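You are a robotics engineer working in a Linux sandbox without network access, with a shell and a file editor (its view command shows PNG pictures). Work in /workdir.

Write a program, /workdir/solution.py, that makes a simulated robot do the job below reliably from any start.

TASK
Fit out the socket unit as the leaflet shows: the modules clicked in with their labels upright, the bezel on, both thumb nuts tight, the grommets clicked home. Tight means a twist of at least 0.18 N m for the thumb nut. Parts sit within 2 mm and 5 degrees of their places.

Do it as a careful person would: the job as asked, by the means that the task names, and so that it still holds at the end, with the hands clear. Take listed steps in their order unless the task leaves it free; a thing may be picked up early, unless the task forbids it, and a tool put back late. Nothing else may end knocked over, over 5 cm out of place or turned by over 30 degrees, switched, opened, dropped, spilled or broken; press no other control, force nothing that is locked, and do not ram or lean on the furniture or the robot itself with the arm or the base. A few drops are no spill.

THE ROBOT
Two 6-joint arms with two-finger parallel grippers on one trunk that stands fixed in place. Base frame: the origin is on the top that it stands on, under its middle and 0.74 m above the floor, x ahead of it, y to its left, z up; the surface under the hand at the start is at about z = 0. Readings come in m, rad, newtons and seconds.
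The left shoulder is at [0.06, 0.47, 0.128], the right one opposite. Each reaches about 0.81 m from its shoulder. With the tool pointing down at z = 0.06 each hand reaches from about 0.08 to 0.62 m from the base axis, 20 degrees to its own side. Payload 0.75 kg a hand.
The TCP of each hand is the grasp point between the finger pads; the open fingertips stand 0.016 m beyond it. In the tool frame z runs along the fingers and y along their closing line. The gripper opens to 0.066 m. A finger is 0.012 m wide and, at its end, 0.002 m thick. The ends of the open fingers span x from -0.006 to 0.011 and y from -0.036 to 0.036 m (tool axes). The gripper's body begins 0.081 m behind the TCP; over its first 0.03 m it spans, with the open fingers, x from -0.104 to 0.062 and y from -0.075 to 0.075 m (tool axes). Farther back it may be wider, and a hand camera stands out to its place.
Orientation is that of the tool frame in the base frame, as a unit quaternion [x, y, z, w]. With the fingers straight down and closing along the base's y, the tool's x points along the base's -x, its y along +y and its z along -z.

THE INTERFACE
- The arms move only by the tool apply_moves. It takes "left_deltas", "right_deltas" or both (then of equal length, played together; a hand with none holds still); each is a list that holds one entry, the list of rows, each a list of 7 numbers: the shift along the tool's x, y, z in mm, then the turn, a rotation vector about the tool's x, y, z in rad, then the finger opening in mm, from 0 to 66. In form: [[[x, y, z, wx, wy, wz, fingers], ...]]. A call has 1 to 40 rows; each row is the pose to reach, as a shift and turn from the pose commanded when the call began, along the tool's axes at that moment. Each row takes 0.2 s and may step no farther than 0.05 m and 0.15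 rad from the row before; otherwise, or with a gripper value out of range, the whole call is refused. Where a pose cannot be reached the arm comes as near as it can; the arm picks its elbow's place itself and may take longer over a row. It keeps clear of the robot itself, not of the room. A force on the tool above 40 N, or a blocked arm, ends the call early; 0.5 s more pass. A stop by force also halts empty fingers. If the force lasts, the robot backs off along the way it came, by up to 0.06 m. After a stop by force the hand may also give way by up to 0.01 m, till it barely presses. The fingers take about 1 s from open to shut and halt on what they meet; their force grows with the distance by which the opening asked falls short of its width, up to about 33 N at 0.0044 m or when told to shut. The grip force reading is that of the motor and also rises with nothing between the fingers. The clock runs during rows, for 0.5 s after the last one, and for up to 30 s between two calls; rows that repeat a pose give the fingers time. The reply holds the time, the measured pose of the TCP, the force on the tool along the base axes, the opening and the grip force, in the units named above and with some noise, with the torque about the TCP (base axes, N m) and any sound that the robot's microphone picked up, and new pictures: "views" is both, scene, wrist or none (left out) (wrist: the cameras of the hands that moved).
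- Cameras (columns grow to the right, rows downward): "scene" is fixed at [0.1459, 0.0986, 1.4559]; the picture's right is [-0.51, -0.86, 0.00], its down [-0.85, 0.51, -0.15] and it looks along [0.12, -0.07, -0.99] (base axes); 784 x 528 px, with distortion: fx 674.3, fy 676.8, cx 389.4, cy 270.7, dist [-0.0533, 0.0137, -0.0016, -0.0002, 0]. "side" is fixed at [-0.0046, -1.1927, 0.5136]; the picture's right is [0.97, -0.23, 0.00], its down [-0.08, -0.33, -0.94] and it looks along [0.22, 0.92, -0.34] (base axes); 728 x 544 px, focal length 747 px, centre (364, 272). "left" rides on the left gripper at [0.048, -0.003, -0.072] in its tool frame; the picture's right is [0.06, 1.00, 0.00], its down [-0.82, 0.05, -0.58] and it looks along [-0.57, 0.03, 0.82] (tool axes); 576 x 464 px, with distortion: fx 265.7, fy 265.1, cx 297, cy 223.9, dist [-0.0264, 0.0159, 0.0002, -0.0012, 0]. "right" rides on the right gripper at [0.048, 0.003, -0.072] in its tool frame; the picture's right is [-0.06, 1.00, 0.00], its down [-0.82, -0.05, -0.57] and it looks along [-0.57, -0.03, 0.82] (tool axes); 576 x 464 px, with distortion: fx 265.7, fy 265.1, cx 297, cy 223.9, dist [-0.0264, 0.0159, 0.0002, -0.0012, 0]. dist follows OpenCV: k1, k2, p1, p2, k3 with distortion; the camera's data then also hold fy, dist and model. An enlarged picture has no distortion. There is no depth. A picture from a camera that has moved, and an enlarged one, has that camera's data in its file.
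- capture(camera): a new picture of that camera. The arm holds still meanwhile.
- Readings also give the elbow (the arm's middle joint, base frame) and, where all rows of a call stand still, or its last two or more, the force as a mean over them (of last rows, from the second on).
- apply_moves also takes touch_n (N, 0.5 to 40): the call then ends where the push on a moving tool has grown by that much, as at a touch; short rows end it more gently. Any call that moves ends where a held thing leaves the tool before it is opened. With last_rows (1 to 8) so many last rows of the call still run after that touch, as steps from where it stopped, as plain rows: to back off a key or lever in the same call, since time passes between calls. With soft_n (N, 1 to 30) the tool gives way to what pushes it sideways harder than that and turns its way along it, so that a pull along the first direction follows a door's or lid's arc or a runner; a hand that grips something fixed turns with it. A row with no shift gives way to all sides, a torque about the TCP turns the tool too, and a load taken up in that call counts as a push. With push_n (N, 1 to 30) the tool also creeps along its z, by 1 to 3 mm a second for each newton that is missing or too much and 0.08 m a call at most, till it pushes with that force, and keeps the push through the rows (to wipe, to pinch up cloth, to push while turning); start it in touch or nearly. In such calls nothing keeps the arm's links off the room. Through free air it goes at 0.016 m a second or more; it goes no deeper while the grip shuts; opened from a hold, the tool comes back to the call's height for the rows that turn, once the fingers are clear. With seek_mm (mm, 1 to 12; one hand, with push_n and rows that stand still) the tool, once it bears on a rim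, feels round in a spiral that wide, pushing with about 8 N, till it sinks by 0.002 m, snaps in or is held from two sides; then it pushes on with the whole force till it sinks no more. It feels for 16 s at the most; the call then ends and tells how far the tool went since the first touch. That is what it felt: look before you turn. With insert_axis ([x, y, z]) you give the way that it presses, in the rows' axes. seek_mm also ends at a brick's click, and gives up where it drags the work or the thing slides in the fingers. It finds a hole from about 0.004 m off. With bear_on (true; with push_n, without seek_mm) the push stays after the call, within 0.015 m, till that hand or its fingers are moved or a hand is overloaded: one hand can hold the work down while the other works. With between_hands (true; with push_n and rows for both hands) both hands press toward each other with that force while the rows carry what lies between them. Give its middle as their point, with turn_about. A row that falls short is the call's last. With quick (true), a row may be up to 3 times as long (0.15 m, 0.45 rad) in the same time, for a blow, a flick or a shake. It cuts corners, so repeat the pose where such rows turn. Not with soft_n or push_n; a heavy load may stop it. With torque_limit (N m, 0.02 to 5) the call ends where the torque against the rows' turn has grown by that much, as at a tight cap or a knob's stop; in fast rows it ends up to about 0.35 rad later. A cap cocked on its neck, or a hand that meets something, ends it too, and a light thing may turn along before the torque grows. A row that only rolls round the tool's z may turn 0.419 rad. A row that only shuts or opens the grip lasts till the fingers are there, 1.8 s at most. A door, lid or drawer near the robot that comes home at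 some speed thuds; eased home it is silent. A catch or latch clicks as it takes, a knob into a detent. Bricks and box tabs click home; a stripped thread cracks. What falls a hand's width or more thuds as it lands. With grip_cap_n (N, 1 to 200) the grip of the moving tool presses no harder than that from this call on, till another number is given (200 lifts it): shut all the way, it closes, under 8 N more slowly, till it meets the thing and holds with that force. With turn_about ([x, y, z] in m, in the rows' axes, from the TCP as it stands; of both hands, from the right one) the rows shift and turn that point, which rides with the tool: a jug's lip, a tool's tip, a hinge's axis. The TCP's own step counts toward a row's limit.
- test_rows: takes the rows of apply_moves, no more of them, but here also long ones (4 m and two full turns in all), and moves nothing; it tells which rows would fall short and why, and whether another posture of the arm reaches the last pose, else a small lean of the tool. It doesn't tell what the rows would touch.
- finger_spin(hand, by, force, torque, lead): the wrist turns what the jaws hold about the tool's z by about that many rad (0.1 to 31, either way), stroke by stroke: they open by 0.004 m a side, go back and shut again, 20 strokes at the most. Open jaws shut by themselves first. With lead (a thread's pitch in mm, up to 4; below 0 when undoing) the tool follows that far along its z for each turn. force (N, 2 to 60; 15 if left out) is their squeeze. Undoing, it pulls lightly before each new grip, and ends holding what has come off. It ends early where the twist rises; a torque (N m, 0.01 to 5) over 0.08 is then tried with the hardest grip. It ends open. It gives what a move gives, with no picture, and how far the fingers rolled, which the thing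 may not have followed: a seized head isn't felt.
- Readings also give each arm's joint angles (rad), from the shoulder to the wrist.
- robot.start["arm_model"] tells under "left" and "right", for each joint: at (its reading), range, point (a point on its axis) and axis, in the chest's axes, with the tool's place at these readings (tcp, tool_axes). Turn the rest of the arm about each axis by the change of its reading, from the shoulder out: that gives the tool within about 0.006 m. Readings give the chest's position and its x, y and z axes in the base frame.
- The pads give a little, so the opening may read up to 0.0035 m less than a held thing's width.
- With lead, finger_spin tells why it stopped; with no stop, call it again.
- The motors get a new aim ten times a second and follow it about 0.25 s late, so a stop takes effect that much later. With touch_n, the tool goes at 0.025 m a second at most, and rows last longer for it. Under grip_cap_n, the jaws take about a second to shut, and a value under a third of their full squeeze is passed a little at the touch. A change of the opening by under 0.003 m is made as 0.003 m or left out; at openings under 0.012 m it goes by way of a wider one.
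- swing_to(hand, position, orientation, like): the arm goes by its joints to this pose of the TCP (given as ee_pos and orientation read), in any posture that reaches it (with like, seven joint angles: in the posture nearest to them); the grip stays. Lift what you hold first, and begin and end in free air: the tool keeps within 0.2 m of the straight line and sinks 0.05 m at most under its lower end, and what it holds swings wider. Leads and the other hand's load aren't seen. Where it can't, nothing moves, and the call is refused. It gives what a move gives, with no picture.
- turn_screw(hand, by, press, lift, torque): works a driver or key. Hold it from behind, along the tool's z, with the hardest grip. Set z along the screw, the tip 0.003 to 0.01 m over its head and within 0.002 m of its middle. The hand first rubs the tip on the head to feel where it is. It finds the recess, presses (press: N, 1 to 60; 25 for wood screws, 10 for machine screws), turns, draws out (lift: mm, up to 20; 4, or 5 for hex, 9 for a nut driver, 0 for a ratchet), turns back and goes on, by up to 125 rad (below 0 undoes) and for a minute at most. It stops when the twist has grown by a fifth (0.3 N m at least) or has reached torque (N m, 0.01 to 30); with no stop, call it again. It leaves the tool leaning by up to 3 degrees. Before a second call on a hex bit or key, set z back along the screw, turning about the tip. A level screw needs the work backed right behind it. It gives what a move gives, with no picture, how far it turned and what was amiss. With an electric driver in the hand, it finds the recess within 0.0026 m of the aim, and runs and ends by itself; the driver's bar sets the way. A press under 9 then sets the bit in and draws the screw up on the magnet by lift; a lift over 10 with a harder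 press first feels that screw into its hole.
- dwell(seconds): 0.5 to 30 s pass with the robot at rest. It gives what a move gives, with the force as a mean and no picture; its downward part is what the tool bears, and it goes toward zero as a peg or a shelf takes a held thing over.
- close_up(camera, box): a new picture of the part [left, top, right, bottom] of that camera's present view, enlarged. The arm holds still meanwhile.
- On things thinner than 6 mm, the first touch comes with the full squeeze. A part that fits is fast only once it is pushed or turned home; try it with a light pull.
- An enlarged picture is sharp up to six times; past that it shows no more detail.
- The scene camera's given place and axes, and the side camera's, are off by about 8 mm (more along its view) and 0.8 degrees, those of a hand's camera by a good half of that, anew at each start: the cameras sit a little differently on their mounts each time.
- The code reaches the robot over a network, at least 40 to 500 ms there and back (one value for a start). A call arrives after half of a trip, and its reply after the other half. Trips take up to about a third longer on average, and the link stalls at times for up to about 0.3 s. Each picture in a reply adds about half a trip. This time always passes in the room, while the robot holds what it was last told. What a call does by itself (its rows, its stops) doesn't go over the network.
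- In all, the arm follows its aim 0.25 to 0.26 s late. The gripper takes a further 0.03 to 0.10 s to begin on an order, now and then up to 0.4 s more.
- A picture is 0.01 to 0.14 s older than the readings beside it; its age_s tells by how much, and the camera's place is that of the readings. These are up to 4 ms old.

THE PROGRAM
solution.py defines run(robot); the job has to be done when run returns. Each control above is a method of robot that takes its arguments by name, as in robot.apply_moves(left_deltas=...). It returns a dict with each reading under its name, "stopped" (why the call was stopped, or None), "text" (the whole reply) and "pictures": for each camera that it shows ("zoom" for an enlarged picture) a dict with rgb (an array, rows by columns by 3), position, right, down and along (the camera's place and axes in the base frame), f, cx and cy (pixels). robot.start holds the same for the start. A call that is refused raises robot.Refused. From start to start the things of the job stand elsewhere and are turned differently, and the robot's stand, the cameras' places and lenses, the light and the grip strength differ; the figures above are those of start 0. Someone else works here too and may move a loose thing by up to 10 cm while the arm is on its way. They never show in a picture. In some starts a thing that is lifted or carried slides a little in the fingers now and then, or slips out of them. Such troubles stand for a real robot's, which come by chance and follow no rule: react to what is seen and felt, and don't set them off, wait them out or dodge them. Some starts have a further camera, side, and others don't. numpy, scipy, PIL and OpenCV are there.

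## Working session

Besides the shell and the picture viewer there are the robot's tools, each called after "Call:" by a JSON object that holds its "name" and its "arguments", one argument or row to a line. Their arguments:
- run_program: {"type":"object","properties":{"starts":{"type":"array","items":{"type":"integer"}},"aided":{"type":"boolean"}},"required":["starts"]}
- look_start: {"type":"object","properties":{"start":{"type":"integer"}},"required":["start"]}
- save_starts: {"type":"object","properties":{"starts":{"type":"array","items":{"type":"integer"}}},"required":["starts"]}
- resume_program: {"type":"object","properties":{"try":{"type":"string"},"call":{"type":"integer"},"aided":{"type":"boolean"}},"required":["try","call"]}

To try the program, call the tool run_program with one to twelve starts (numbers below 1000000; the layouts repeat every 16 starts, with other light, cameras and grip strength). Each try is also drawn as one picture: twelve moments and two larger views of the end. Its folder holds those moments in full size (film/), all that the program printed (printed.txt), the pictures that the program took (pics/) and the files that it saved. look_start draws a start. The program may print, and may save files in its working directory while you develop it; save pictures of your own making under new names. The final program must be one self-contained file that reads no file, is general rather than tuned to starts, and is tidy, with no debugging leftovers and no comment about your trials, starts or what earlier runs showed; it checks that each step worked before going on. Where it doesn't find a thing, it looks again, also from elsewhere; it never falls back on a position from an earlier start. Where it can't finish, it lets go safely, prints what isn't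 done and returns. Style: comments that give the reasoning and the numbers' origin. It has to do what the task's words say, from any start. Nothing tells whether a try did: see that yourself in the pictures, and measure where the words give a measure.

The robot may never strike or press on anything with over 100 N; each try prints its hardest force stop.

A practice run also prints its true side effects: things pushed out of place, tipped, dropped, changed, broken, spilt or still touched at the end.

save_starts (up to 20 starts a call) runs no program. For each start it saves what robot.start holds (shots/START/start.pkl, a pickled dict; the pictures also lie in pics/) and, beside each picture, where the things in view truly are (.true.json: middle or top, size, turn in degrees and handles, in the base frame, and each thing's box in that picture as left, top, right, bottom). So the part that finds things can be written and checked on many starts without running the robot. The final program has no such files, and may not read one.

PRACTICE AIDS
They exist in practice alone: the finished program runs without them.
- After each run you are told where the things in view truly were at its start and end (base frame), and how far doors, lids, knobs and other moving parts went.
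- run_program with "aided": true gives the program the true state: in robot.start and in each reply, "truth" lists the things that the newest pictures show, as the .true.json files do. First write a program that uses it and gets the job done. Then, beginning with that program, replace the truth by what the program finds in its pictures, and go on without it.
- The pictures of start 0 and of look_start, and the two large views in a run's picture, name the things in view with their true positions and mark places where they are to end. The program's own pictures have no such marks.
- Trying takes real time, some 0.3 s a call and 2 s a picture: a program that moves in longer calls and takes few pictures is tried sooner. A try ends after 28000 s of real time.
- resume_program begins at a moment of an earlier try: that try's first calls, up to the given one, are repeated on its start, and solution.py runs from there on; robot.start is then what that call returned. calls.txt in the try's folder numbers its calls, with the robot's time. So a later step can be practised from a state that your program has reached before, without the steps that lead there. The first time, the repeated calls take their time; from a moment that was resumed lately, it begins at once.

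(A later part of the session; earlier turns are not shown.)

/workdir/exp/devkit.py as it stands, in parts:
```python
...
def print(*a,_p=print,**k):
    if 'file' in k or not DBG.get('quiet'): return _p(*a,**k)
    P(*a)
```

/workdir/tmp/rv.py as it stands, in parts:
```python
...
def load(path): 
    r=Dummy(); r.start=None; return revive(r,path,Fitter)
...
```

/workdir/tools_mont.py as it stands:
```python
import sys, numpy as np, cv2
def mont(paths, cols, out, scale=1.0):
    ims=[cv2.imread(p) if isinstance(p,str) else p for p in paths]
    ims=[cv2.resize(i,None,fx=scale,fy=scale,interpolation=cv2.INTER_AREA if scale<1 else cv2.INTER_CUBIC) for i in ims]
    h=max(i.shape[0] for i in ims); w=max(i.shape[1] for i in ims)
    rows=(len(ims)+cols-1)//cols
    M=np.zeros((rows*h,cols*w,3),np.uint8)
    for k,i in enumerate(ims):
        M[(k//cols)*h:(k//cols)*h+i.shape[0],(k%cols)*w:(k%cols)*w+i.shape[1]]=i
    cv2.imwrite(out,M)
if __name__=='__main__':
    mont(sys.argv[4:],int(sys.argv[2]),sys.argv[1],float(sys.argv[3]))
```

```bash
cd /workdir && cat runs/038_start71/out.txt | cut -c1-200 | head -30; ls runs/038_start71 runs/038_start71/pics; python tools_mont.py tmp/m.png 4 1 runs/038_start71/dbg*.jpg
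```

```text
case ('036_start71', 957, 'state10.pkl') 1.2
    1 askew second thumb nut 0.52 [217.62  72.02 145.  ]
    2 lying second thumb nut 0.56 [215.86  32.51  14.31]
    3 askew second thumb nut 0.52 [217.16  33.73  18.89]
Trying anew: no way was found to take the second thumb nut to its place.
Trying anew: no way was found to take the second thumb nut to its place.
Trying anew: no way was found to take the second thumb nut to its place.
Trying anew: no way was found to take the second thumb nut to its place.
Trying anew: no way was found to take the second thumb nut to its place.
Trying anew: no way was found to take the second thumb nut to its place.
Trying anew: no way was found to take the second thumb nut to its place.
Trying anew: no way was found to take the second thumb nut to its place.
Trying anew: no way was found to take the second thumb nut to its place.
Trying anew: no way was found to take the second thumb nut to its place.
Trying anew: no way was found to take the second thumb nut to its place.
Trying anew: no way was found to take the second thumb nut to its place.
Trying anew: no way was found to take the second thumb nut to its place.
Trying anew: no way was found to take the second thumb nut to its place.
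Trying anew: no way was found to take the second thumb nut to its place.
Trying anew: no way was found to take the second thumb nut to its place.
Trying anew: no way was found to take the second thumb nut to its place.
Trying anew: no way was found to take the second thumb nut to its place.
== second thumb nut False call 972 t=1915 wall=41 cpu=32
runs/038_start71:
calls.txt
dbg001.jpg
dbg002.jpg
dbg003.jpg
film
film.png
log.pkl
out.txt
pics
printed.txt
solution.py
state11.pkl

runs/038_start71/pics:
1030_scene.json
1030_scene.png
1034_left.json
1034_left.png
1036_zoom.json
1036_zoom.png
1038_zoom.json
1038_zoom.png
```

View /workdir/tmp/m.png

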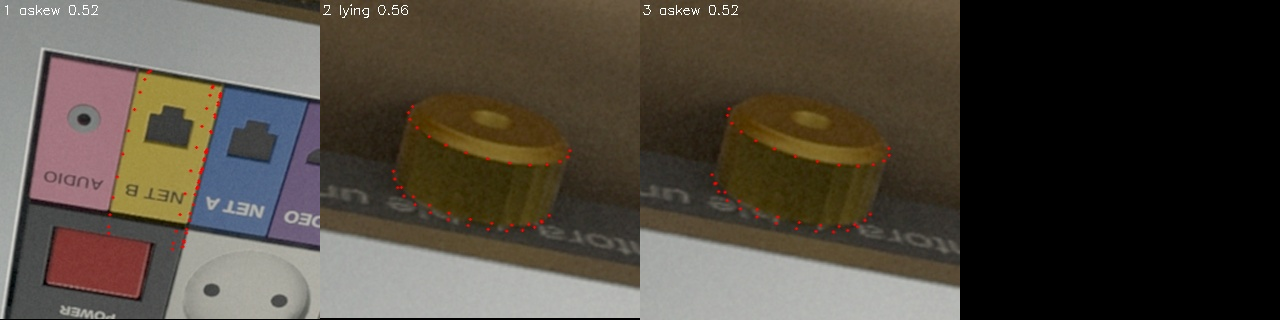

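Call:
{"name": "resume_program", "arguments": {
  "try": "036_start69",
  "call": 812
}}

```text
start 69: the program ran to its end; ended at 1835 s after 107 calls; force stops 2, the hardest at 42 N; side effects: none; picture: runs/039_start69/film.png
truly, at the start (base frame, m): socket unit housing middle [0.171, -0.148, 0.033], turned 85.0 degrees; bezel middle [0.456, -0.051, 0.019], turned -89.0 degrees; mains socket module middle [0.462, 0.365, 0.02], turned 78.0 degrees; mains socket module middle [0.227, 0.238, 0.02], turned -173.0 degrees; switch module middle [0.207, 0.084, 0.02], turned -44.0 degrees; charging module middle [0.301, -0.266, 0.011], turned 26.0 degrees; laptop module middle [0.174, -0.351, 0.011], turned -137.0 degrees; video module middle [0.451, 0.183, 0.011], turned 171.0 degrees; network module middle [0.55, -0.228, 0.011], turned -53.0 degrees; network module middle [0.318, -0.156, 0.011], turned -144.0 degrees; audio module middle [0.309, -0.021, 0.011], turned 100.0 degrees; thumb nut middle [0.353, -0.42, 0.007], turned -24.0 degrees; cable grommet middle [0.316, 0.04, 0.014], turned 52.0 degrees; thumb nut middle [0.51, -0.307, 0.007], turned -19.0 degrees; cable grommet middle [0.294, 0.125, 0.014], turned -3.0 degrees; bezel rest middle [0.456, -0.051, 0.007], turned -89.0 degrees
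truly, at the end (base frame, m): socket unit housing middle [0.17, -0.15, 0.033], turned 85.0 degrees; bezel middle [0.171, -0.15, 0.05], turned 85.0 degrees; mains socket module middle [0.147, -0.148, 0.035], turned -95.0 degrees; mains socket module middle [0.143, -0.193, 0.035], turned 85.0 degrees; switch module middle [0.151, -0.102, 0.035], turned 85.0 degrees; charging module middle [0.189, -0.209, 0.035], turned 85.0 degrees; laptop module middle [0.191, -0.186, 0.035], turned 85.0 degrees; video module middle [0.193, -0.163, 0.035], turned 85.0 degrees; network module middle [0.195, -0.14, 0.035], turned 85.0 degrees; network module middle [0.197, -0.117, 0.035], turned 85.0 degrees; audio module middle [0.199, -0.095, 0.035], turned 85.0 degrees; thumb nut middle [0.353, -0.42, 0.007], turned -24.0 degrees; cable grommet middle [0.316, 0.04, 0.014], turned 52.0 degrees; thumb nut middle [0.192, -0.252, 0.061], turned -41.0 degrees; cable grommet middle [0.294, 0.125, 0.014], turned -3.0 degrees
case ('036_start69', 812, 'state9.pkl') 1.6000000000001364
```

Call:
{"name": "resume_program", "arguments": {
  "try": "036_start69",
  "call": 849
}}

```text
start 69: the program ran to its end; ended at 2160 s after 267 calls; force stops 1, the hardest at 43 N; side effects: none; picture: runs/040_start69/film.png
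truly, at the start (base frame, m): socket unit housing middle [0.171, -0.148, 0.033], turned 85.0 degrees; bezel middle [0.456, -0.051, 0.019], turned -89.0 degrees; mains socket module middle [0.462, 0.365, 0.02], turned 78.0 degrees; mains socket module middle [0.227, 0.238, 0.02], turned -173.0 degrees; switch module middle [0.207, 0.084, 0.02], turned -44.0 degrees; charging module middle [0.301, -0.266, 0.011], turned 26.0 degrees; laptop module middle [0.174, -0.351, 0.011], turned -137.0 degrees; video module middle [0.451, 0.183, 0.011], turned 171.0 degrees; network module middle [0.55, -0.228, 0.011], turned -53.0 degrees; network module middle [0.318, -0.156, 0.011], turned -144.0 degrees; audio module middle [0.309, -0.021, 0.011], turned 100.0 degrees; thumb nut middle [0.353, -0.42, 0.007], turned -24.0 degrees; cable grommet middle [0.316, 0.04, 0.014], turned 52.0 degrees; thumb nut middle [0.51, -0.307, 0.007], turned -19.0 degrees; cable grommet middle [0.294, 0.125, 0.014], turned -3.0 degrees; bezel rest middle [0.456, -0.051, 0.007], turned -89.0 degrees
truly, at the end (base frame, m): socket unit housing middle [0.17, -0.15, 0.033], turned 84.0 degrees; bezel middle [0.17, -0.15, 0.05], turned 84.0 degrees; mains socket module middle [0.146, -0.148, 0.035], turned -96.0 degrees; mains socket module middle [0.142, -0.194, 0.035], turned 84.0 degrees; switch module middle [0.151, -0.102, 0.035], turned 85.0 degrees; charging module middle [0.187, -0.21, 0.035], turned 84.0 degrees; laptop module middle [0.19, -0.187, 0.035], turned 84.0 degrees; video module middle [0.192, -0.164, 0.035], turned 84.0 degrees; network module middle [0.194, -0.141, 0.035], turned 84.0 degrees; network module middle [0.196, -0.118, 0.035], turned 85.0 degrees; audio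 module middle [0.199, -0.095, 0.035], turned 84.0 degrees; thumb nut middle [0.191, -0.253, 0.061], turned -5.0 degrees; cable grommet middle [0.316, 0.04, 0.014], turned 52.0 degrees; thumb nut middle [0.324, -0.277, 0.013], turned -21.0 degrees; cable grommet middle [0.294, 0.125, 0.014], turned -3.0 degrees
case ('036_start69', 849, 'state9.pkl') 1.400000000000091
Trying anew: the right arm was stopped: stopped in row 2 (right hand): the force on the tool passed its limit at 43 N (the readings are from after the stop); the commanded pose is now the measured one.
Trying anew: the first thumb nut met the rim of its place.
```

```bash
cd /workdir && cat runs/039_start69/out.txt | cut -c1-260 | head -40; echo; cat runs/040_start69/out.txt | cut -c1-230 | grep -v stroke | head -120
```

```text
case ('036_start69', 812, 'state9.pkl') 1.6
    1 measure first thumb nut 0.80 [-1.25 -0.19 -5.84  0.02  0.17  1.78]
   face first thumb nut 0.0 1.0
   grip 0.0251 0.028
    2 inspect 0.83 [ 0.43 -0.39  0.81  0.38  1.15 -0.01]
first thumb nut right 0 0 0 None
    3 inspect 0.74 [ 0.14  0.26 -0.63  0.13  0.31  0.  ]
    4 measure_housing housing 0.76 [-0.29 -1.82  1.05  0.36  0.39 -0.26]
    5 inspect 0.75 [-0.07 -0.15  0.41  0.21 -0.13  0.  ]
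    6 sight 0.68 [ 0.41  0.37 -0.85 -0.2   0.14 -0.1 ]
   lined 0.024 0.0009
    7 inspect 0.71 [ 0.01  0.06 -0.14 -0.29  0.01 -0.  ]
    8 sight 0.67 [-0.08 -0.09 -0.24 -0.1   0.12  0.09]
   lined 0.014 0.0006
   lower 0.012 [ 0.64 -0.45 11.73 -2.71 -1.96  4.48] [ 4.1  6.5 -0.1]
   seek [-1.7  -0.99  4.77] [-1.3 -1.4 -4.8] stops so far: 2, the hardest at 42 N
    9 inspect 0.84 [-0.01 -0.02  1.05 -1.31  0.79  0.02]
   in 6.3533
    10 measure_housing housing 0.76 [-0.03 -0.91  0.19 -0.27 -0.66 -0.5 ]
    11 proud 0.69 [0.07 0.55 4.57 0.54 0.13 0.01]
    12 proud 0.69 [ 0.06  0.54 -0.34  0.48  0.12  0.01]
    13 proud 0.68 [ 0.05  0.53 -6.27  0.48  0.09  0.01]
   proud [0.69 4.57 0.69 4.66 0.68 4.73]
   twists [ 0.   -0.03  0.02 -0.01 -0.  ]
   stroke [-1.45 -0.15  0.07] [-1.9  0.2  0.9] 0.0269 -0.0049 -2.6452 -2.8 2.8 stops so far: 2, the hardest at 42 N
   stroke [-0.06  0.38  1.08] [ 0.7  1.1 -0.4] 0.0258 0.1069 2.787 -2.8 2.8 stops so far: 2, the hardest at 42 N
   stroke [0.02 0.38 0.88] [-0.6 -0.9  0.9] 0.0255 0.0591 2.7837 -2.8 2.8 stops so far: 2, the hardest at 42 N
   stroke [0.02 0.59 0.88] [-1.4 -2.2 -0.4] 0.0255 0.0408 2.7928 -2.8 2.8 stops so far: 2, the hardest at 42 N
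   stroke [-0.02  0.52  0.73] [0.1 0.1 0.4] 0.0255 -0.0362 2.7907 -2.8 2.8 stops so far: 2, the hardest at 42 N
   stroke [-0.02  0.5   0.91] [0.5 0.3 0. ] 0.0255 -0.0035 2.7964 -2.8 2.8 stops so far: 2, the hardest at 42 N
   stroke [-0.02  0.4   0.82] [-0.1  0.  -0.2] 0.0255 0.033 2.7917 -2.8 2.8 stops so far: 2, the hardest at 42 N
   stroke [-0.34  0.05  0.88] [-2.3 -3.7 -1.1] 0.0258 0.1037 2.7836 -2.8 2.8 stops so far: 2, the hardest at 42 N
   stroke [0.1  0.93 0.79] [ 0.3 -1.  -0.2] 0.026 0.0302 -2.5982 -2.8 2.8 stops so far: 2, the hardest at 42 N stopped in row 3 (right hand): the torque grew by the amount asked; the commanded pose is now the measured one
   twists [ 0.   -0.02 -0.    0.1   0.12  0.19  0.23  0.23  0.41]
   stroke [-0.1   0.92  0.58] [0.3 0.9 2.1] 0.0251 0.4117 -2.5271 -2.8 2.8 stops so far: 2, the hardest at 42 N
    14 measure_housing housing 0.77 [ 0.12 -0.43  0.01  0.07  0.03 -0.04]
    15 proud 0.73 [-0.19  1.12 -0.85  0.33  1.11  0.  ]
    16 proud 0.73 [-0.2   1.11 -5.76  0.31  1.13  0.  ]
    17 proud 0.73 [ -0.22   1.09 -11.64   0.28   1.17   0.  ]
   proud [ 0.73 -0.85  0.73 -0.76  0.73 -0.64]

case ('036_start69', 849, 'state9.pkl') 1.4
    1 askew first thumb nut 0.54 [ 198.05 -261.97   70.45]
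    2 askew first thumb nut 0.61 [ 195.85 -261.89   69.62]
    3 askew first thumb nut 0.61 [ 197.66 -260.94   66.95]
    4 askew first thumb nut 0.50 [ 196.3  -263.06   64.68]
    5 askew first thumb nut 0.53 [ 220.8  -172.02  120.96]
    6 askew first thumb nut 0.49 [ 203.1  -137.31   70.86]
    7 lying first thumb nut 0.56 [ 339.63 -419.08    7.35]
    8 askew first thumb nut 0.58 [ 333.68 -416.64   10.28]
    9 measure first thumb nut 0.58 [ 8.24 -4.81 -1.82  0.14  0.01  2.75]
    10 askew first thumb nut 0.51 [  4.78  -0.59   4.73 -75.11 156.96 -32.93]
   face first thumb nut 0.0 1.0
   grip 0.0269 0.028
    11 inspect 0.81 [ 0.01 -0.42 -2.09  0.51  0.88 -0.  ]
first thumb nut right 0 0 0 None
    12 inspect 0.73 [ 0.04  0.08 -0.25 -0.4   0.27 -0.  ]
    13 measure_housing housing 0.73 [ 0.14 -2.5   0.55  0.23  0.39 -0.32]
    14 inspect 0.77 [ 0.15  0.15  0.68 -1.32  0.28  0.01]
    15 sight 0.65 [ 0.1   0.54 -0.7  -0.18  0.03 -0.04]
   lined 0.024 0.0008
    16 inspect 0.76 [ 0.08  0.19  6.97 -5.31  4.38  0.  ]
    17 sight 0.64 [-0.17  0.28 -0.18  0.17  0.09  0.03]
    18 inspect 0.80 [ 0.09  0.11 -0.21 -0.34 -0.11 -0.  ]
    19 sight 0.65 [ 0.09 -0.4   1.02  0.43  0.21  0.39]
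    20 inspect 0.80 [-0.04 -0.08  0.1  -0.2   0.06  0.  ]
    21 sight 0.61 [-0.1  -0.12  0.37  0.2   0.11  0.07]
   lined 0.014 0.0006
Trying anew: the right arm was stopped: stopped in row 2 (right hand): the force on the tool passed its limit at 43 N (the readings are from after the stop); the commanded pose is now the measured one.
first thumb nut right 0 0 0 None
   MISS [-0.01  0.02  0.01 -0.01  0.    0.  ]
    22 inspect 0.73 [ 0.15 -0.   -0.24 -0.12 -0.42  0.01]
    23 measure_housing housing 0.68 [-0.28  0.27 -0.92 -0.65  0.15 -0.36]
    24 inspect 0.80 [-0.01  0.02  0.08  0.18  0.07 -0.  ]
    25 sight 0.65 [-0.12 -0.15 -0.01  0.1  -0.03  0.03]
   lined 0.024 0.0013
    26 inspect 0.76 [-0.08 -0.05  0.09  0.1   0.22  0.  ]
    27 sight 0.63 [-0.33  0.15  0.11 -0.08 -0.01  0.06]
   lined 0.014 0.0008
   lower 0.012 [ 0.84 -0.59 14.1   6.59  1.06 -6.16] [-5.1 -4.5 18. ]
   seek [0.18 0.16 9.83] [-1.3 -2.6 -1.1] stops so far: 3, the hardest at 43 N
Trying anew: the first thumb nut met the rim of its place.
first thumb nut right 0 0 0 None
    28 inspect 0.75 [ 0.06  0.03 -0.15  0.19 -0.45 -0.  ]
    29 measure_housing housing 0.67 [-0.06 -0.26  0.06 -0.06 -0.01 -0.06]
    30 inspect 0.79 [-0.09 -0.04  0.2   0.07  0.1  -0.  ]
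    31 sight 0.65 [ 0.39  0.35 -0.08  0.2   0.03 -0.06]
   lined 0.024 0.0014
    32 inspect 0.78 [ 0.04 -0.01 -0.09 -0.1   0.23  0.01]
    33 sight 0.63 [-0.02 -0.37 -0.15 -0.09 -0.18  0.  ]
   lined 0.014 0.0007
   lower 0.012 [ 0.33  0.92 13.58  0.71 -0.8   1.26] [3.5 5.7 1.3]
   seek [-1.88 -0.23  5.01] [-1.  -3.1 -2.6] stops so far: 3, the hardest at 43 N
    34 inspect 0.83 [ 0.38  0.1   0.68 -1.03  2.56  0.03]
   in 6.0624
    35 measure_housing housing 0.69 [ 0.41 -0.04  0.59 -0.14 -0.52 -0.35]
    36 proud 0.66 [-0.05  0.21  4.89  0.08 -0.23  0.01]
    37 proud 0.68 [-0.12  0.18  0.22  0.29  0.42  0.01]
    38 proud 0.68 [-0.13  0.18 -5.69  0.28  0.46  0.01]
   proud [0.66 4.89 0.68 5.22 0.68 5.31]
   twists [ 0.   -0.01 -0.03  0.  ]
   twists [ 0.    0.16  0.18  0.09  0.02 -0.1 ]
   twists [ 0.    0.15  0.21  0.1   0.1  -0.08]
   twists [0.   0.25 0.21 0.34 0.16 0.28 0.04 0.15 0.05 0.1 ]
   twists [0.   0.33 0.05 0.05 0.08 0.24 0.15 0.3  0.29 0.29 0.36]
    39 measure_housing housing 0.73 [-0.79 -0.57 -0.02 -0.07 -0.14 -0.74]
    40 proud 0.72 [-0.17  0.19 -1.04  0.2   0.92  0.  ]
    41 proud 0.72 [-0.19  0.19 -5.95  0.17  0.94  0.  ]
    42 proud 0.72 [ -0.21   0.18 -11.84   0.15   0.97   0.  ]
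   proud [ 0.72 -1.04  0.72 -0.95  0.72 -0.84]
== first thumb nut True call 1113 t=2151 wall=300 cpu=20
```

```bash
cd /workdir && python tools_mont.py tmp/m.png 5 1 runs/040_start69/dbg00[1-9].jpg runs/040_start69/dbg010.jpg; grep -a stroke runs/040_start69/out.txt | cut -c1-200
```

```text
   stroke [-0.22  0.28 -0.41] [ 2.2  3.2 -1. ] 0.0265 0.0035 -2.684 -2.8 2.8 stops so far: 3, the hardest at 43 N
   stroke [-0.08  0.52 -0.08] [1.9 4.7 0.4] 0.0276 0.0876 2.7933 -2.8 2.8 stops so far: 3, the hardest at 43 N
   stroke [0.03 0.57 0.14] [0.8 2.2 0.7] 0.0276 0.0182 2.7883 -2.8 2.8 stops so far: 3, the hardest at 43 N
   stroke [-0.04  0.82 -0.01] [ 1.9  2.7 -0.3] 0.0276 -0.0245 2.7946 -2.8 2.8 stops so far: 3, the hardest at 43 N
   stroke [-0.16  0.57  0.25] [1.2 1.5 0. ] 0.0276 -0.0112 2.7964 -2.8 2.8 stops so far: 3, the hardest at 43 N
   stroke [-0.02  0.92  0.39] [-0.8 -1.7 -0.2] 0.0265 -0.0318 2.798 -2.8 2.8 stops so far: 3, the hardest at 43 N
   stroke [0.08 0.71 0.29] [0.7 2.2 0.3] 0.0258 -0.0006 2.7914 -2.8 2.8 stops so far: 3, the hardest at 43 N
   stroke [-0.93  2.48  0.21] [-0.2  1.2  0.1] 0.0262 -0.0044 2.26 -2.8 2.8 stops so far: 3, the hardest at 43 N stopped in row 14 (right hand): the torque grew by the amount asked; the commanded pose
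   stroke [-1.17 -0.02  0.04] [-1.2  1.2  0.5] 0.0255 -0.0962 -2.6007 -2.8 2.8 stops so far: 3, the hardest at 43 N
   stroke [-2.58  2.17 -0.05] [1.7 1.3 3. ] 0.0269 -0.0055 -1.5609 -2.8 2.8 stops so far: 3, the hardest at 43 N stopped in row 5 (right hand): the torque grew by the amount asked; the commanded pose 
   stroke [-0.23  0.19  0.42] [-1.4 -0.1 -0.3] 0.0255 -0.0819 -2.6145 -2.8 2.8 stops so far: 3, the hardest at 43 N
   stroke [ 5.69 -4.02  0.23] [ 4.3 -2.7  1. ] 0.0242 -0.1365 -1.4235 -2.8 2.8 stops so far: 3, the hardest at 43 N stopped in row 6 (right hand): the torque grew by the amount asked; the commanded po
   stroke [0.51 0.78 0.35] [ 2.4 -5.1 -0.6] 0.0253 0.0982 -2.4857 -2.8 2.8 stops so far: 3, the hardest at 43 N
   stroke [-4.85  3.34  0.79] [-1.5  0.3  0.7] 0.0276 -0.0689 -1.3645 -2.8 2.8 stops so far: 3, the hardest at 43 N stopped in row 6 (right hand): the torque grew by the amount asked; the commanded po
   stroke [4.27 2.22 0.65] [ 5.3  4.7 -0.1] 0.0248 0.3556 -2.4673 -2.8 2.8 stops so far: 3, the hardest at 43 N
```

View /workdir/tmp/m.png

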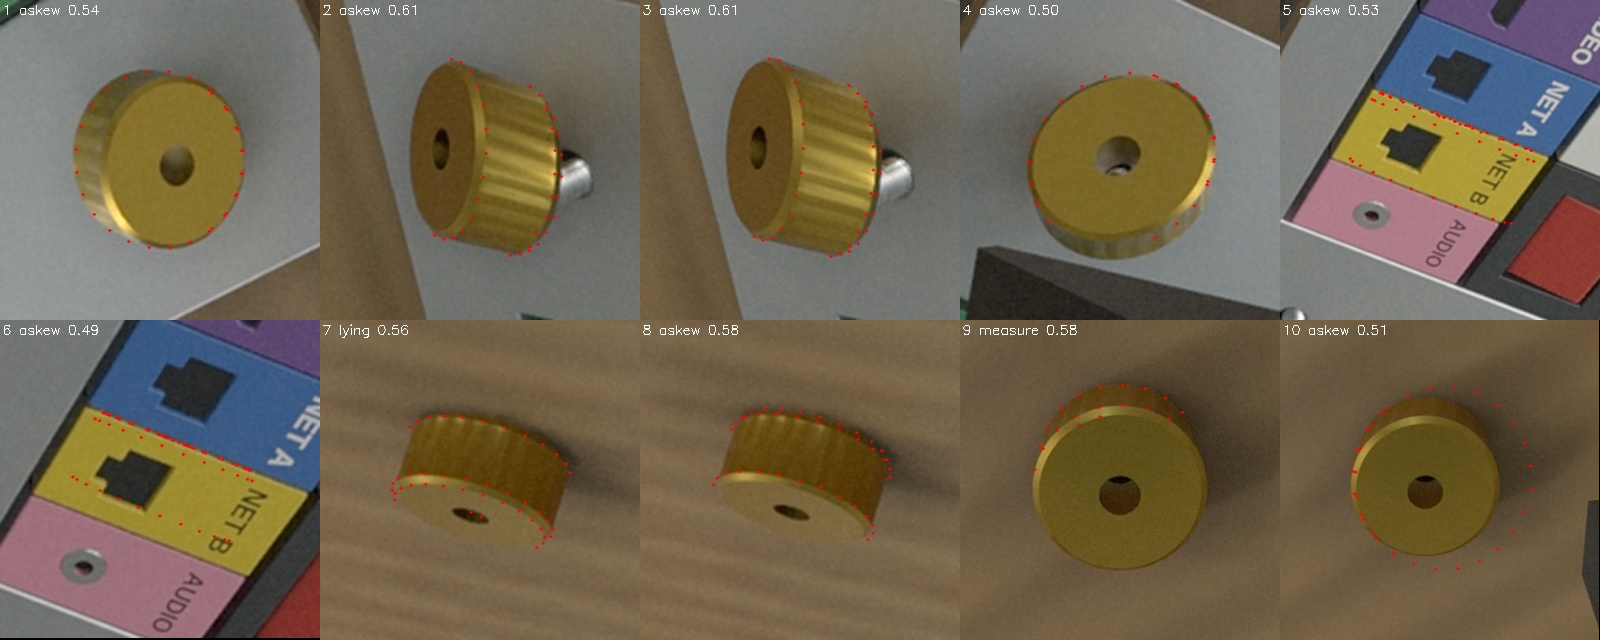

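```bash
cd /workdir && cat > tmp/tw.py <<'EOF'
import pickle,numpy as np,sys,re
from scipy.spatial.transform import Rotation
np.set_printoptions(precision=3,suppress=True,linewidth=220)
L=pickle.load(open(sys.argv[1]+'/log.pkl','rb')); a,b=int(sys.argv[2]),int(sys.argv[3])
for j,(n,k,r,dt) in list(enumerate(L,1))[a-1:b]:
    h=k.get('hand') or k.get('camera') or ('left' if 'left_deltas' in k else 'right')
    if n in('capture','close_up'): continue
    rows=k.get(h+'_deltas'); R=Rotation.from_quat(r[h+'_orientation']).as_matrix()
    print(j,n[:3],np.array(rows[0])[-1][5:] if rows else '',{a:b for a,b in k.items() if 'delta' not in a and n=='apply_moves'},np.array(r[h+'_ee_pos'])*1000,'q6 %.3f'%r[h+'_joint angles'][6],r[h+'_contact_force'],'tw %.2f'%(-R[:,2]@r[h+'_moment']),r[h+'_gripper_width'],r[h+'_grasp_force'],'STOP' if r['stopped'] else '')
EOF
python tmp/tw.py runs/040_start69 180 260 | cut -c1-150; python tmp/tw.py runs/039_start69 84 99 | cut -c1-150
```

```text
180 app [-5.6 38. ] {} [ 183.4 -248.8   80. ] q6 -2.794 [1.1, 0.7, -2.0] tw -0.03 0.0377 0.2 
181 app [0. 0.] {'grip_cap_n': 9} [ 182.3 -247.9   80.4] q6 -2.803 [-0.3, 0.4, -0.3] tw -0.01 0.0276 6.1 
182 app [5.6 0. ] {'torque_limit': 0.08} [ 182.6 -247.9   80.4] q6 2.796 [1.2, 1.5, 0.0] tw -0.01 0.0276 5.7 
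183 app [ 0. 38.] {'grip_cap_n': 200} [ 182.7 -247.9   80.4] q6 2.798 [0.1, 0.1, -2.4] tw -0.02 0.0375 0.1 
184 app [ 0. 38.] {} [ 182.7 -247.8   80.5] q6 2.798 [-1.2, -0.1, -1.8] tw -0.00 0.0375 0.0 
185 app [-5.6 38. ] {} [ 183.1 -248.1   80.5] q6 -2.793 [-0.6, -1.9, -1.8] tw -0.06 0.0375 0.0 
186 app [0. 0.] {'grip_cap_n': 9} [ 182.6 -247.7   80.7] q6 -2.800 [0.2, -0.2, 0.1] tw 0.02 0.0269 8.9 
187 app [5.6 0. ] {'torque_limit': 0.08} [ 182.7 -247.6   80.5] q6 2.798 [-0.8, -1.7, -0.2] tw -0.03 0.0265 7.5 
188 app [ 0. 38.] {'grip_cap_n': 200} [ 182.7 -247.6   80.5] q6 2.798 [-1.2, -0.6, 0.1] tw -0.01 0.0384 0.1 
189 app [ 0. 38.] {} [ 182.7 -247.6   80.5] q6 2.798 [0.0, 0.1, 0.1] tw -0.02 0.0384 0.1 
190 app [-5.6 38. ] {} [ 183.1 -247.9   80.5] q6 -2.794 [0.4, 1.0, -1.4] tw 0.04 0.0384 0.0 
191 app [0. 0.] {'grip_cap_n': 9} [ 182.7 -247.6   80.5] q6 -2.798 [-1.5, -0.6, 0.1] tw -0.03 0.0255 7.1 
192 app [5.6 0. ] {'torque_limit': 0.08} [ 182.8 -247.8   80.4] q6 2.791 [0.7, 2.2, 0.3] tw -0.00 0.0258 7.0 
193 app [ 0. 38.] {'grip_cap_n': 200} [ 182.8 -247.8   80.4] q6 2.800 [1.3, 1.7, -1.2] tw -0.04 0.0375 0.1 
194 app [ 0. 38.] {} [ 182.8 -247.8   80.4] q6 2.800 [1.7, 1.5, -1.7] tw -0.05 0.0375 0.0 
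195 app [-5.6 38. ] {} [ 183.9 -248.3   80.2] q6 -2.791 [0.2, -1.0, -0.7] tw -0.04 0.0375 0.0 
196 app [0. 0.] {'grip_cap_n': 9} [ 183.  -247.6   80.4] q6 -2.796 [-0.9, -1.0, 0.6] tw -0.01 0.026 6.3 
197 app [5.6 0. ] {'torque_limit': 0.08} [ 181.9 -246.1   80.4] q6 2.257 [-0.2, 1.2, 0.1] tw -0.00 0.0262 6.7 STOP
198 app [ 0. 38.] {'grip_cap_n': 200} [ 181.8 -246.1   80.4] q6 2.243 [0.1, 0.7, 0.2] tw 0.01 0.0377 0.1 
199 app [ 0.003 38.   ] {} [ 182.5 -249.8   80.2] q6 2.250 [-2.9, -2.8, 0.1] tw -0.01 0.0377 0.1 
200 app [-5.058 38.   ] {} [ 183.2 -250.2   80.1] q6 -2.803 [-1.7, -2.0, -1.3] tw -0.05 0.0377 0.0 
201 app [0. 0.] {'grip_cap_n': 200} [ 181.6 -248.7   80.2] q6 -2.808 [-1.9, 1.5, 0.1] tw 0.03 0.0269 32.9 
202 app [0.04 0.  ] {} [ 181.6 -248.7   80.2] q6 -2.796 [-2.3, -1.1, 1.1] tw 0.16 0.0267 33.2 
203 app [0.04 0.  ] {} [ 181.4 -248.8   80.1] q6 -2.752 [-2.8, -1.7, 0.4] tw 0.18 0.0267 32.7 
204 app [0.04 0.  ] {} [ 181.2 -248.8   80.1] q6 -2.700 [-2.9, -1.8, 0.5] tw 0.09 0.0262 33.0 
205 app [0.04 0.  ] {} [ 181.4 -248.5   80.2] q6 -2.655 [1.8, 3.1, 1.7] tw 0.02 0.026 32.9 
206 app [0.04 0.  ] {} [ 181.4 -248.5   80.1] q6 -2.601 [-1.2, 1.2, 0.5] tw -0.10 0.0255 33.4 
207 app [ 0. 38.] {'grip_cap_n': 200} [ 182.  -248.8   80.2] q6 -2.611 [-0.8, -0.5, -0.2] tw -0.02 0.0384 0.1 
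208 app [ 0. 38.] {} [ 182.1 -248.8   80.2] q6 -2.611 [-0.7, -0.1, 0.4] tw -0.06 0.0384 0.1 
209 app [-0.2 38. ] {} [ 182.7 -249.3   80.1] q6 -2.803 [1.2, 1.8, 0.3] tw -0.04 0.0384 0.1 
210 app [0. 0.] {'grip_cap_n': 9} [ 181.7 -248.5   80.2] q6 -2.810 [-1.6, 1.1, -0.3] tw 0.01 0.0274 9.1 
211 app [5.6 0. ] {'torque_limit': 0.08} [ 180.1 -246.4   80.1] q6 -1.562 [1.7, 1.3, 3.0] tw -0.01 0.0269 8.1 STOP
212 app [ 0. 38.] {'grip_cap_n': 200} [ 180.1 -246.4   80.1] q6 -1.569 [-0.3, -1.6, 0.0] tw -0.04 0.0377 0.0 
213 app [ 0.009 38.   ] {} [ 182.1 -247.5   80.1] q6 -1.569 [0.3, 0.7, -2.4] tw -0.05 0.0377 0.1 
214 app [-1.237 38.   ] {} [ 182.3 -249.1   80.3] q6 -2.798 [-1.4, -0.9, -0.8] tw -0.02 0.0377 0.2 
215 app [0. 0.] {'grip_cap_n': 200} [ 181.6 -248.6   80.5] q6 -2.803 [-2.7, -2.9, 0.5] tw 0.03 0.0269 33.0 
216 app [0.04 0.  ] {} [ 181.7 -248.5   80.5] q6 -2.794 [0.7, -1.7, 0.6] tw 0.15 0.0269 32.5 
217 app [0.04 0.  ] {} [ 181.8 -248.4   80.5] q6 -2.752 [-0.7, -0.2, 0.2] tw 0.21 0.0267 33.1 
218 app [0.04 0.  ] {} [ 182.1 -248.2   80.5] q6 -2.704 [0.1, -0.3, 1.6] tw 0.10 0.0265 32.9 
219 app [0.04 0.  ] {} [ 182.1 -248.3   80.6] q6 -2.670 [0.9, 2.6, -0.5] tw 0.10 0.0262 33.0 
220 app [0.04 0.  ] {} [ 182.5 -248.2   80.6] q6 -2.611 [-1.4, -0.1, -0.3] tw -0.08 0.0255 33.2 
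221 app [ 0. 38.] {'grip_cap_n': 200} [ 182.6 -248.3   80.6] q6 -2.609 [1.5, 1.3, 0.4] tw -0.03 0.0375 0.0 
222 app [ 0. 38.] {} [ 182.6 -248.4   80.6] q6 -2.609 [0.9, 1.5, 0.7] tw -0.04 0.0375 0.0 
223 app [-0.2 38. ] {} [ 182.7 -248.3   80.5] q6 -2.801 [-0.1, -0.1, 0.0] tw -0.02 0.0375 0.0 
224 app [0. 0.] {'grip_cap_n': 9} [ 182.4 -248.    80.5] q6 -2.806 [1.5, 2.0, 0.5] tw 0.01 0.0274 8.5 
225 app [5.6 0. ] {'torque_limit': 0.08} [ 188.3 -252.6   80. ] q6 -1.426 [4.3, -2.7, 1.0] tw -0.14 0.0242 6.9 STOP
226 app [ 0. 38.] {'grip_cap_n': 200} [ 183.2 -249.2   80.3] q6 -1.456 [-1.3, -1.7, -1.7] tw 0.02 0.038 0.1 
227 app [-0.007 38.   ] {} [ 177.3 -245.6   80.6] q6 -1.449 [-1.6, -2.9, -1.0] tw 0.02 0.038 0.2 
228 app [-1.375 38.   ] {} [ 177.8 -245.3   80.6] q6 -2.824 [0.0, -0.7, 2.0] tw -0.09 0.0382 0.4 
229 app [0. 0.] {'grip_cap_n': 200} [ 181.6 -248.4   80.5] q6 -2.824 [1.6, -4.3, 1.4] tw -0.09 0.0269 32.9 
230 app [0.04 0.  ] {} [ 181.6 -248.4   80.5] q6 -2.824 [1.9, -6.7, 0.2] tw 0.25 0.0269 32.8 
231 app [0.04 0.  ] {} [ 182.  -248.2   80.5] q6 -2.789 [6.0, -2.7, 4.3] tw 0.21 0.0269 33.2 
232 app [0.04 0.  ] {} [ 182.2 -248.1   80.5] q6 -2.751 [4.8, -2.2, 1.8] tw 0.34 0.0269 32.9 
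233 app [0.04 0.  ] {} [ 182.2 -248.1   80.5] q6 -2.700 [2.3, -6.5, -0.6] tw 0.16 0.0269 33.0 
234 app [0.04 0.  ] {} [ 182.2 -248.1   80.5] q6 -2.665 [3.6, -2.3, 2.9] tw 0.28 0.0267 33.5 
235 app [0.04 0.  ] {} [ 182.3 -248.1   80.5] q6 -2.608 [5.8, -2.6, 1.4] tw 0.04 0.0262 33.6 
236 app [0.04 0.  ] {} [ 183.1 -247.7   80.5] q6 -2.569 [3.4, -3.4, 1.1] tw 0.15 0.026 33.1 
237 app [0.04 0.  ] {} [ 183.3 -247.7   80.4] q6 -2.525 [0.4, -6.6, 0.0] tw 0.05 0.0255 33.1 
238 app [0.04 0.  ] {} [ 183.3 -247.7   80.5] q6 -2.484 [2.4, -5.1, -0.6] tw 0.10 0.0253 32.6 
239 app [ 0. 38.] {'grip_cap_n': 200} [ 178.2 -244.8   80.8] q6 -2.480 [1.8, 0.4, 1.2] tw 0.05 0.0382 0.1 
240 app [ 0. 38.] {} [ 178.2 -244.8   80.7] q6 -2.480 [1.6, 2.1, 1.0] tw 0.08 0.0382 0.0 
241 app [-0.36 38.  ] {} [ 178.  -245.    80.7] q6 -2.829 [-0.4, -2.8, -1.0] tw -0.01 0.0384 0.4 
242 app [0. 0.] {'grip_cap_n': 9} [ 181.6 -248.3   80.4] q6 -2.833 [1.4, -4.2, 0.0] tw -0.02 0.0276 7.4 
243 app [5.6 0. ] {'torque_limit': 0.08} [ 177.8 -245.1   81.1] q6 -1.363 [-1.5, 0.3, 0.7] tw -0.07 0.0276 8.8 STOP
244 app [ 0. 38.] {'grip_cap_n': 200} [ 179.5 -245.6   81.1] q6 -1.391 [-0.7, -1.3, -0.2] tw -0.04 0.0384 0.2 
245 app [ 0.009 38.   ] {} [ 184.9 -249.    80.7] q6 -1.393 [0.5, 1.3, 1.4] tw -0.07 0.0384 0.1 
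246 app [-1.434 38.   ] {} [ 185.2 -249.3   80.5] q6 -2.819 [0.5, 2.0, 2.5] tw 0.02 0.0384 0.0 
247 app [0. 0.] {'grip_cap_n': 200} [ 183.5 -246.8   80.7] q6 -2.822 [-0.6, 3.0, 0.1] tw -0.01 0.0269 32.6 
248 app [0.04 0.  ] {} [ 183.5 -246.8   80.6] q6 -2.822 [-0.5, 1.9, 0.4] tw 0.33 0.0269 33.0 
249 app [0.04 0.  ] {} [ 184.4 -246.7   80.6] q6 -2.759 [0.7, 3.4, 1.0] tw 0.05 0.0265 32.7 
250 app [0.04 0.  ] {} [ 185.1 -246.5   80.6] q6 -2.717 [1.5, 5.9, -0.1] tw 0.05 0.026 32.7 
251 app [0.04 0.  ] {} [ 185.6 -246.5   80.6] q6 -2.674 [0.8, 3.4, -0.1] tw 0.08 0.0258 33.3 
252 app [0.04 0.  ] {} [ 186.  -246.6   80.8] q6 -2.651 [2.2, 4.6, -0.8] tw 0.24 0.0255 33.1 
253 app [0.04 0.  ] {} [ 186.  -246.7   80.9] q6 -2.606 [1.4, 2.6, -3.5] tw 0.15 0.0253 33.0 
254 app [0.04 0.  ] {} [ 186.2 -246.8   80.9] q6 -2.573 [2.5, 5.6, -0.5] tw 0.30 0.0251 32.1 
255 app [0.04 0.  ] {} [ 186.5 -246.8   80.9] q6 -2.541 [2.0, 2.5, -0.2] tw 0.29 0.0248 33.4 
256 app [0.04 0.  ] {} [ 186.9 -246.6   80.7] q6 -2.498 [0.8, -0.4, -0.5] tw 0.29 0.0248 33.2 
257 app [0.04 0.  ] {} [ 187.2 -246.5   80.7] q6 -2.466 [5.3, 4.7, -0.1] tw 0.36 0.0248 32.9 
258 app [ 0. 38.] {'grip_cap_n': 200} [ 186.5 -247.1   80.7] q6 -2.424 [0.2, 2.1, -0.2] tw 0.07 0.0377 0.0 
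259 app [ 3.037 38.   ] {} [ 185.1 -249.    80.5] q6 0.611 [1.2, 0.9, 0.8] tw -0.01 0.0377 0.2 
260 app [-0.035 38.   ] {} [ 184.4 -247.8  158.4] q6 0.606 [1.3, 1.4, -5.6] tw 0.03 0.0377 0.0 
84 app [0. 0.] {'grip_cap_n': 9} [ 181.6 -248.7   80.9] q6 -2.798 [-0.5, -0.9, 0.3] tw -0.02 0.026 7.9 
85 app [5.6 0. ] {'torque_limit': 0.08} [ 182.  -248.3   80.9] q6 -2.599 [0.3, -1.0, -0.2] tw 0.03 0.026 4.0 STOP
86 app [ 0. 38.] {'grip_cap_n': 200} [ 181.9 -248.2   80.9] q6 -2.599 [1.5, 1.2, 0.9] tw -0.04 0.0375 0.0 
87 app [ 0.004 38.   ] {} [ 181.8 -248.2   80.9] q6 -2.604 [0.3, 1.0, 1.0] tw 0.02 0.0375 0.1 
88 app [-0.204 38.   ] {} [ 181.7 -248.2   80.8] q6 -2.806 [-1.5, -1.0, -0.6] tw 0.02 0.0375 0.1 
89 app [0. 0.] {'grip_cap_n': 200} [ 181.9 -248.5   80.8] q6 -2.800 [3.5, 4.2, 0.3] tw -0.07 0.026 33.1 
90 app [0.04 0.  ] {} [ 182.1 -248.4   80.8] q6 -2.772 [0.8, 0.9, 0.5] tw -0.02 0.0258 32.4 
91 app [0.04 0.  ] {} [ 182.2 -248.3   80.8] q6 -2.733 [-0.5, 0.6, 0.6] tw -0.00 0.0255 32.8 
92 app [0.04 0.  ] {} [ 182.2 -248.3   80.8] q6 -2.695 [-0.3, 1.8, 0.0] tw 0.10 0.0253 32.7 
93 app [0.04 0.  ] {} [ 182.1 -248.3   80.8] q6 -2.667 [-1.0, -1.2, 0.0] tw 0.12 0.0251 33.0 
94 app [0.04 0.  ] {} [ 182.  -248.3   80.7] q6 -2.634 [0.2, -1.5, 0.1] tw 0.19 0.0251 33.4 
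95 app [0.04 0.  ] {} [ 181.9 -248.3   80.7] q6 -2.595 [0.2, 0.3, 1.3] tw 0.23 0.0251 33.3 
96 app [0.04 0.  ] {} [ 181.8 -248.3   80.7] q6 -2.559 [0.2, -1.0, 1.6] tw 0.23 0.0251 32.9 
97 app [0.04 0.  ] {} [ 181.8 -248.3   80.7] q6 -2.525 [0.3, 0.9, 2.1] tw 0.41 0.0251 33.1 
98 app [ 0. 38.] {'grip_cap_n': 200} [ 181.7 -248.3   80.4] q6 -2.487 [0.5, 1.8, 1.1] tw 0.07 0.038 0.1 
99 app [ 2.607 38.   ] {} [ 180.7 -249.3   80.6] q6 0.113 [-1.7, -0.4, 0.5] tw 0.01 0.038 0.1 
```

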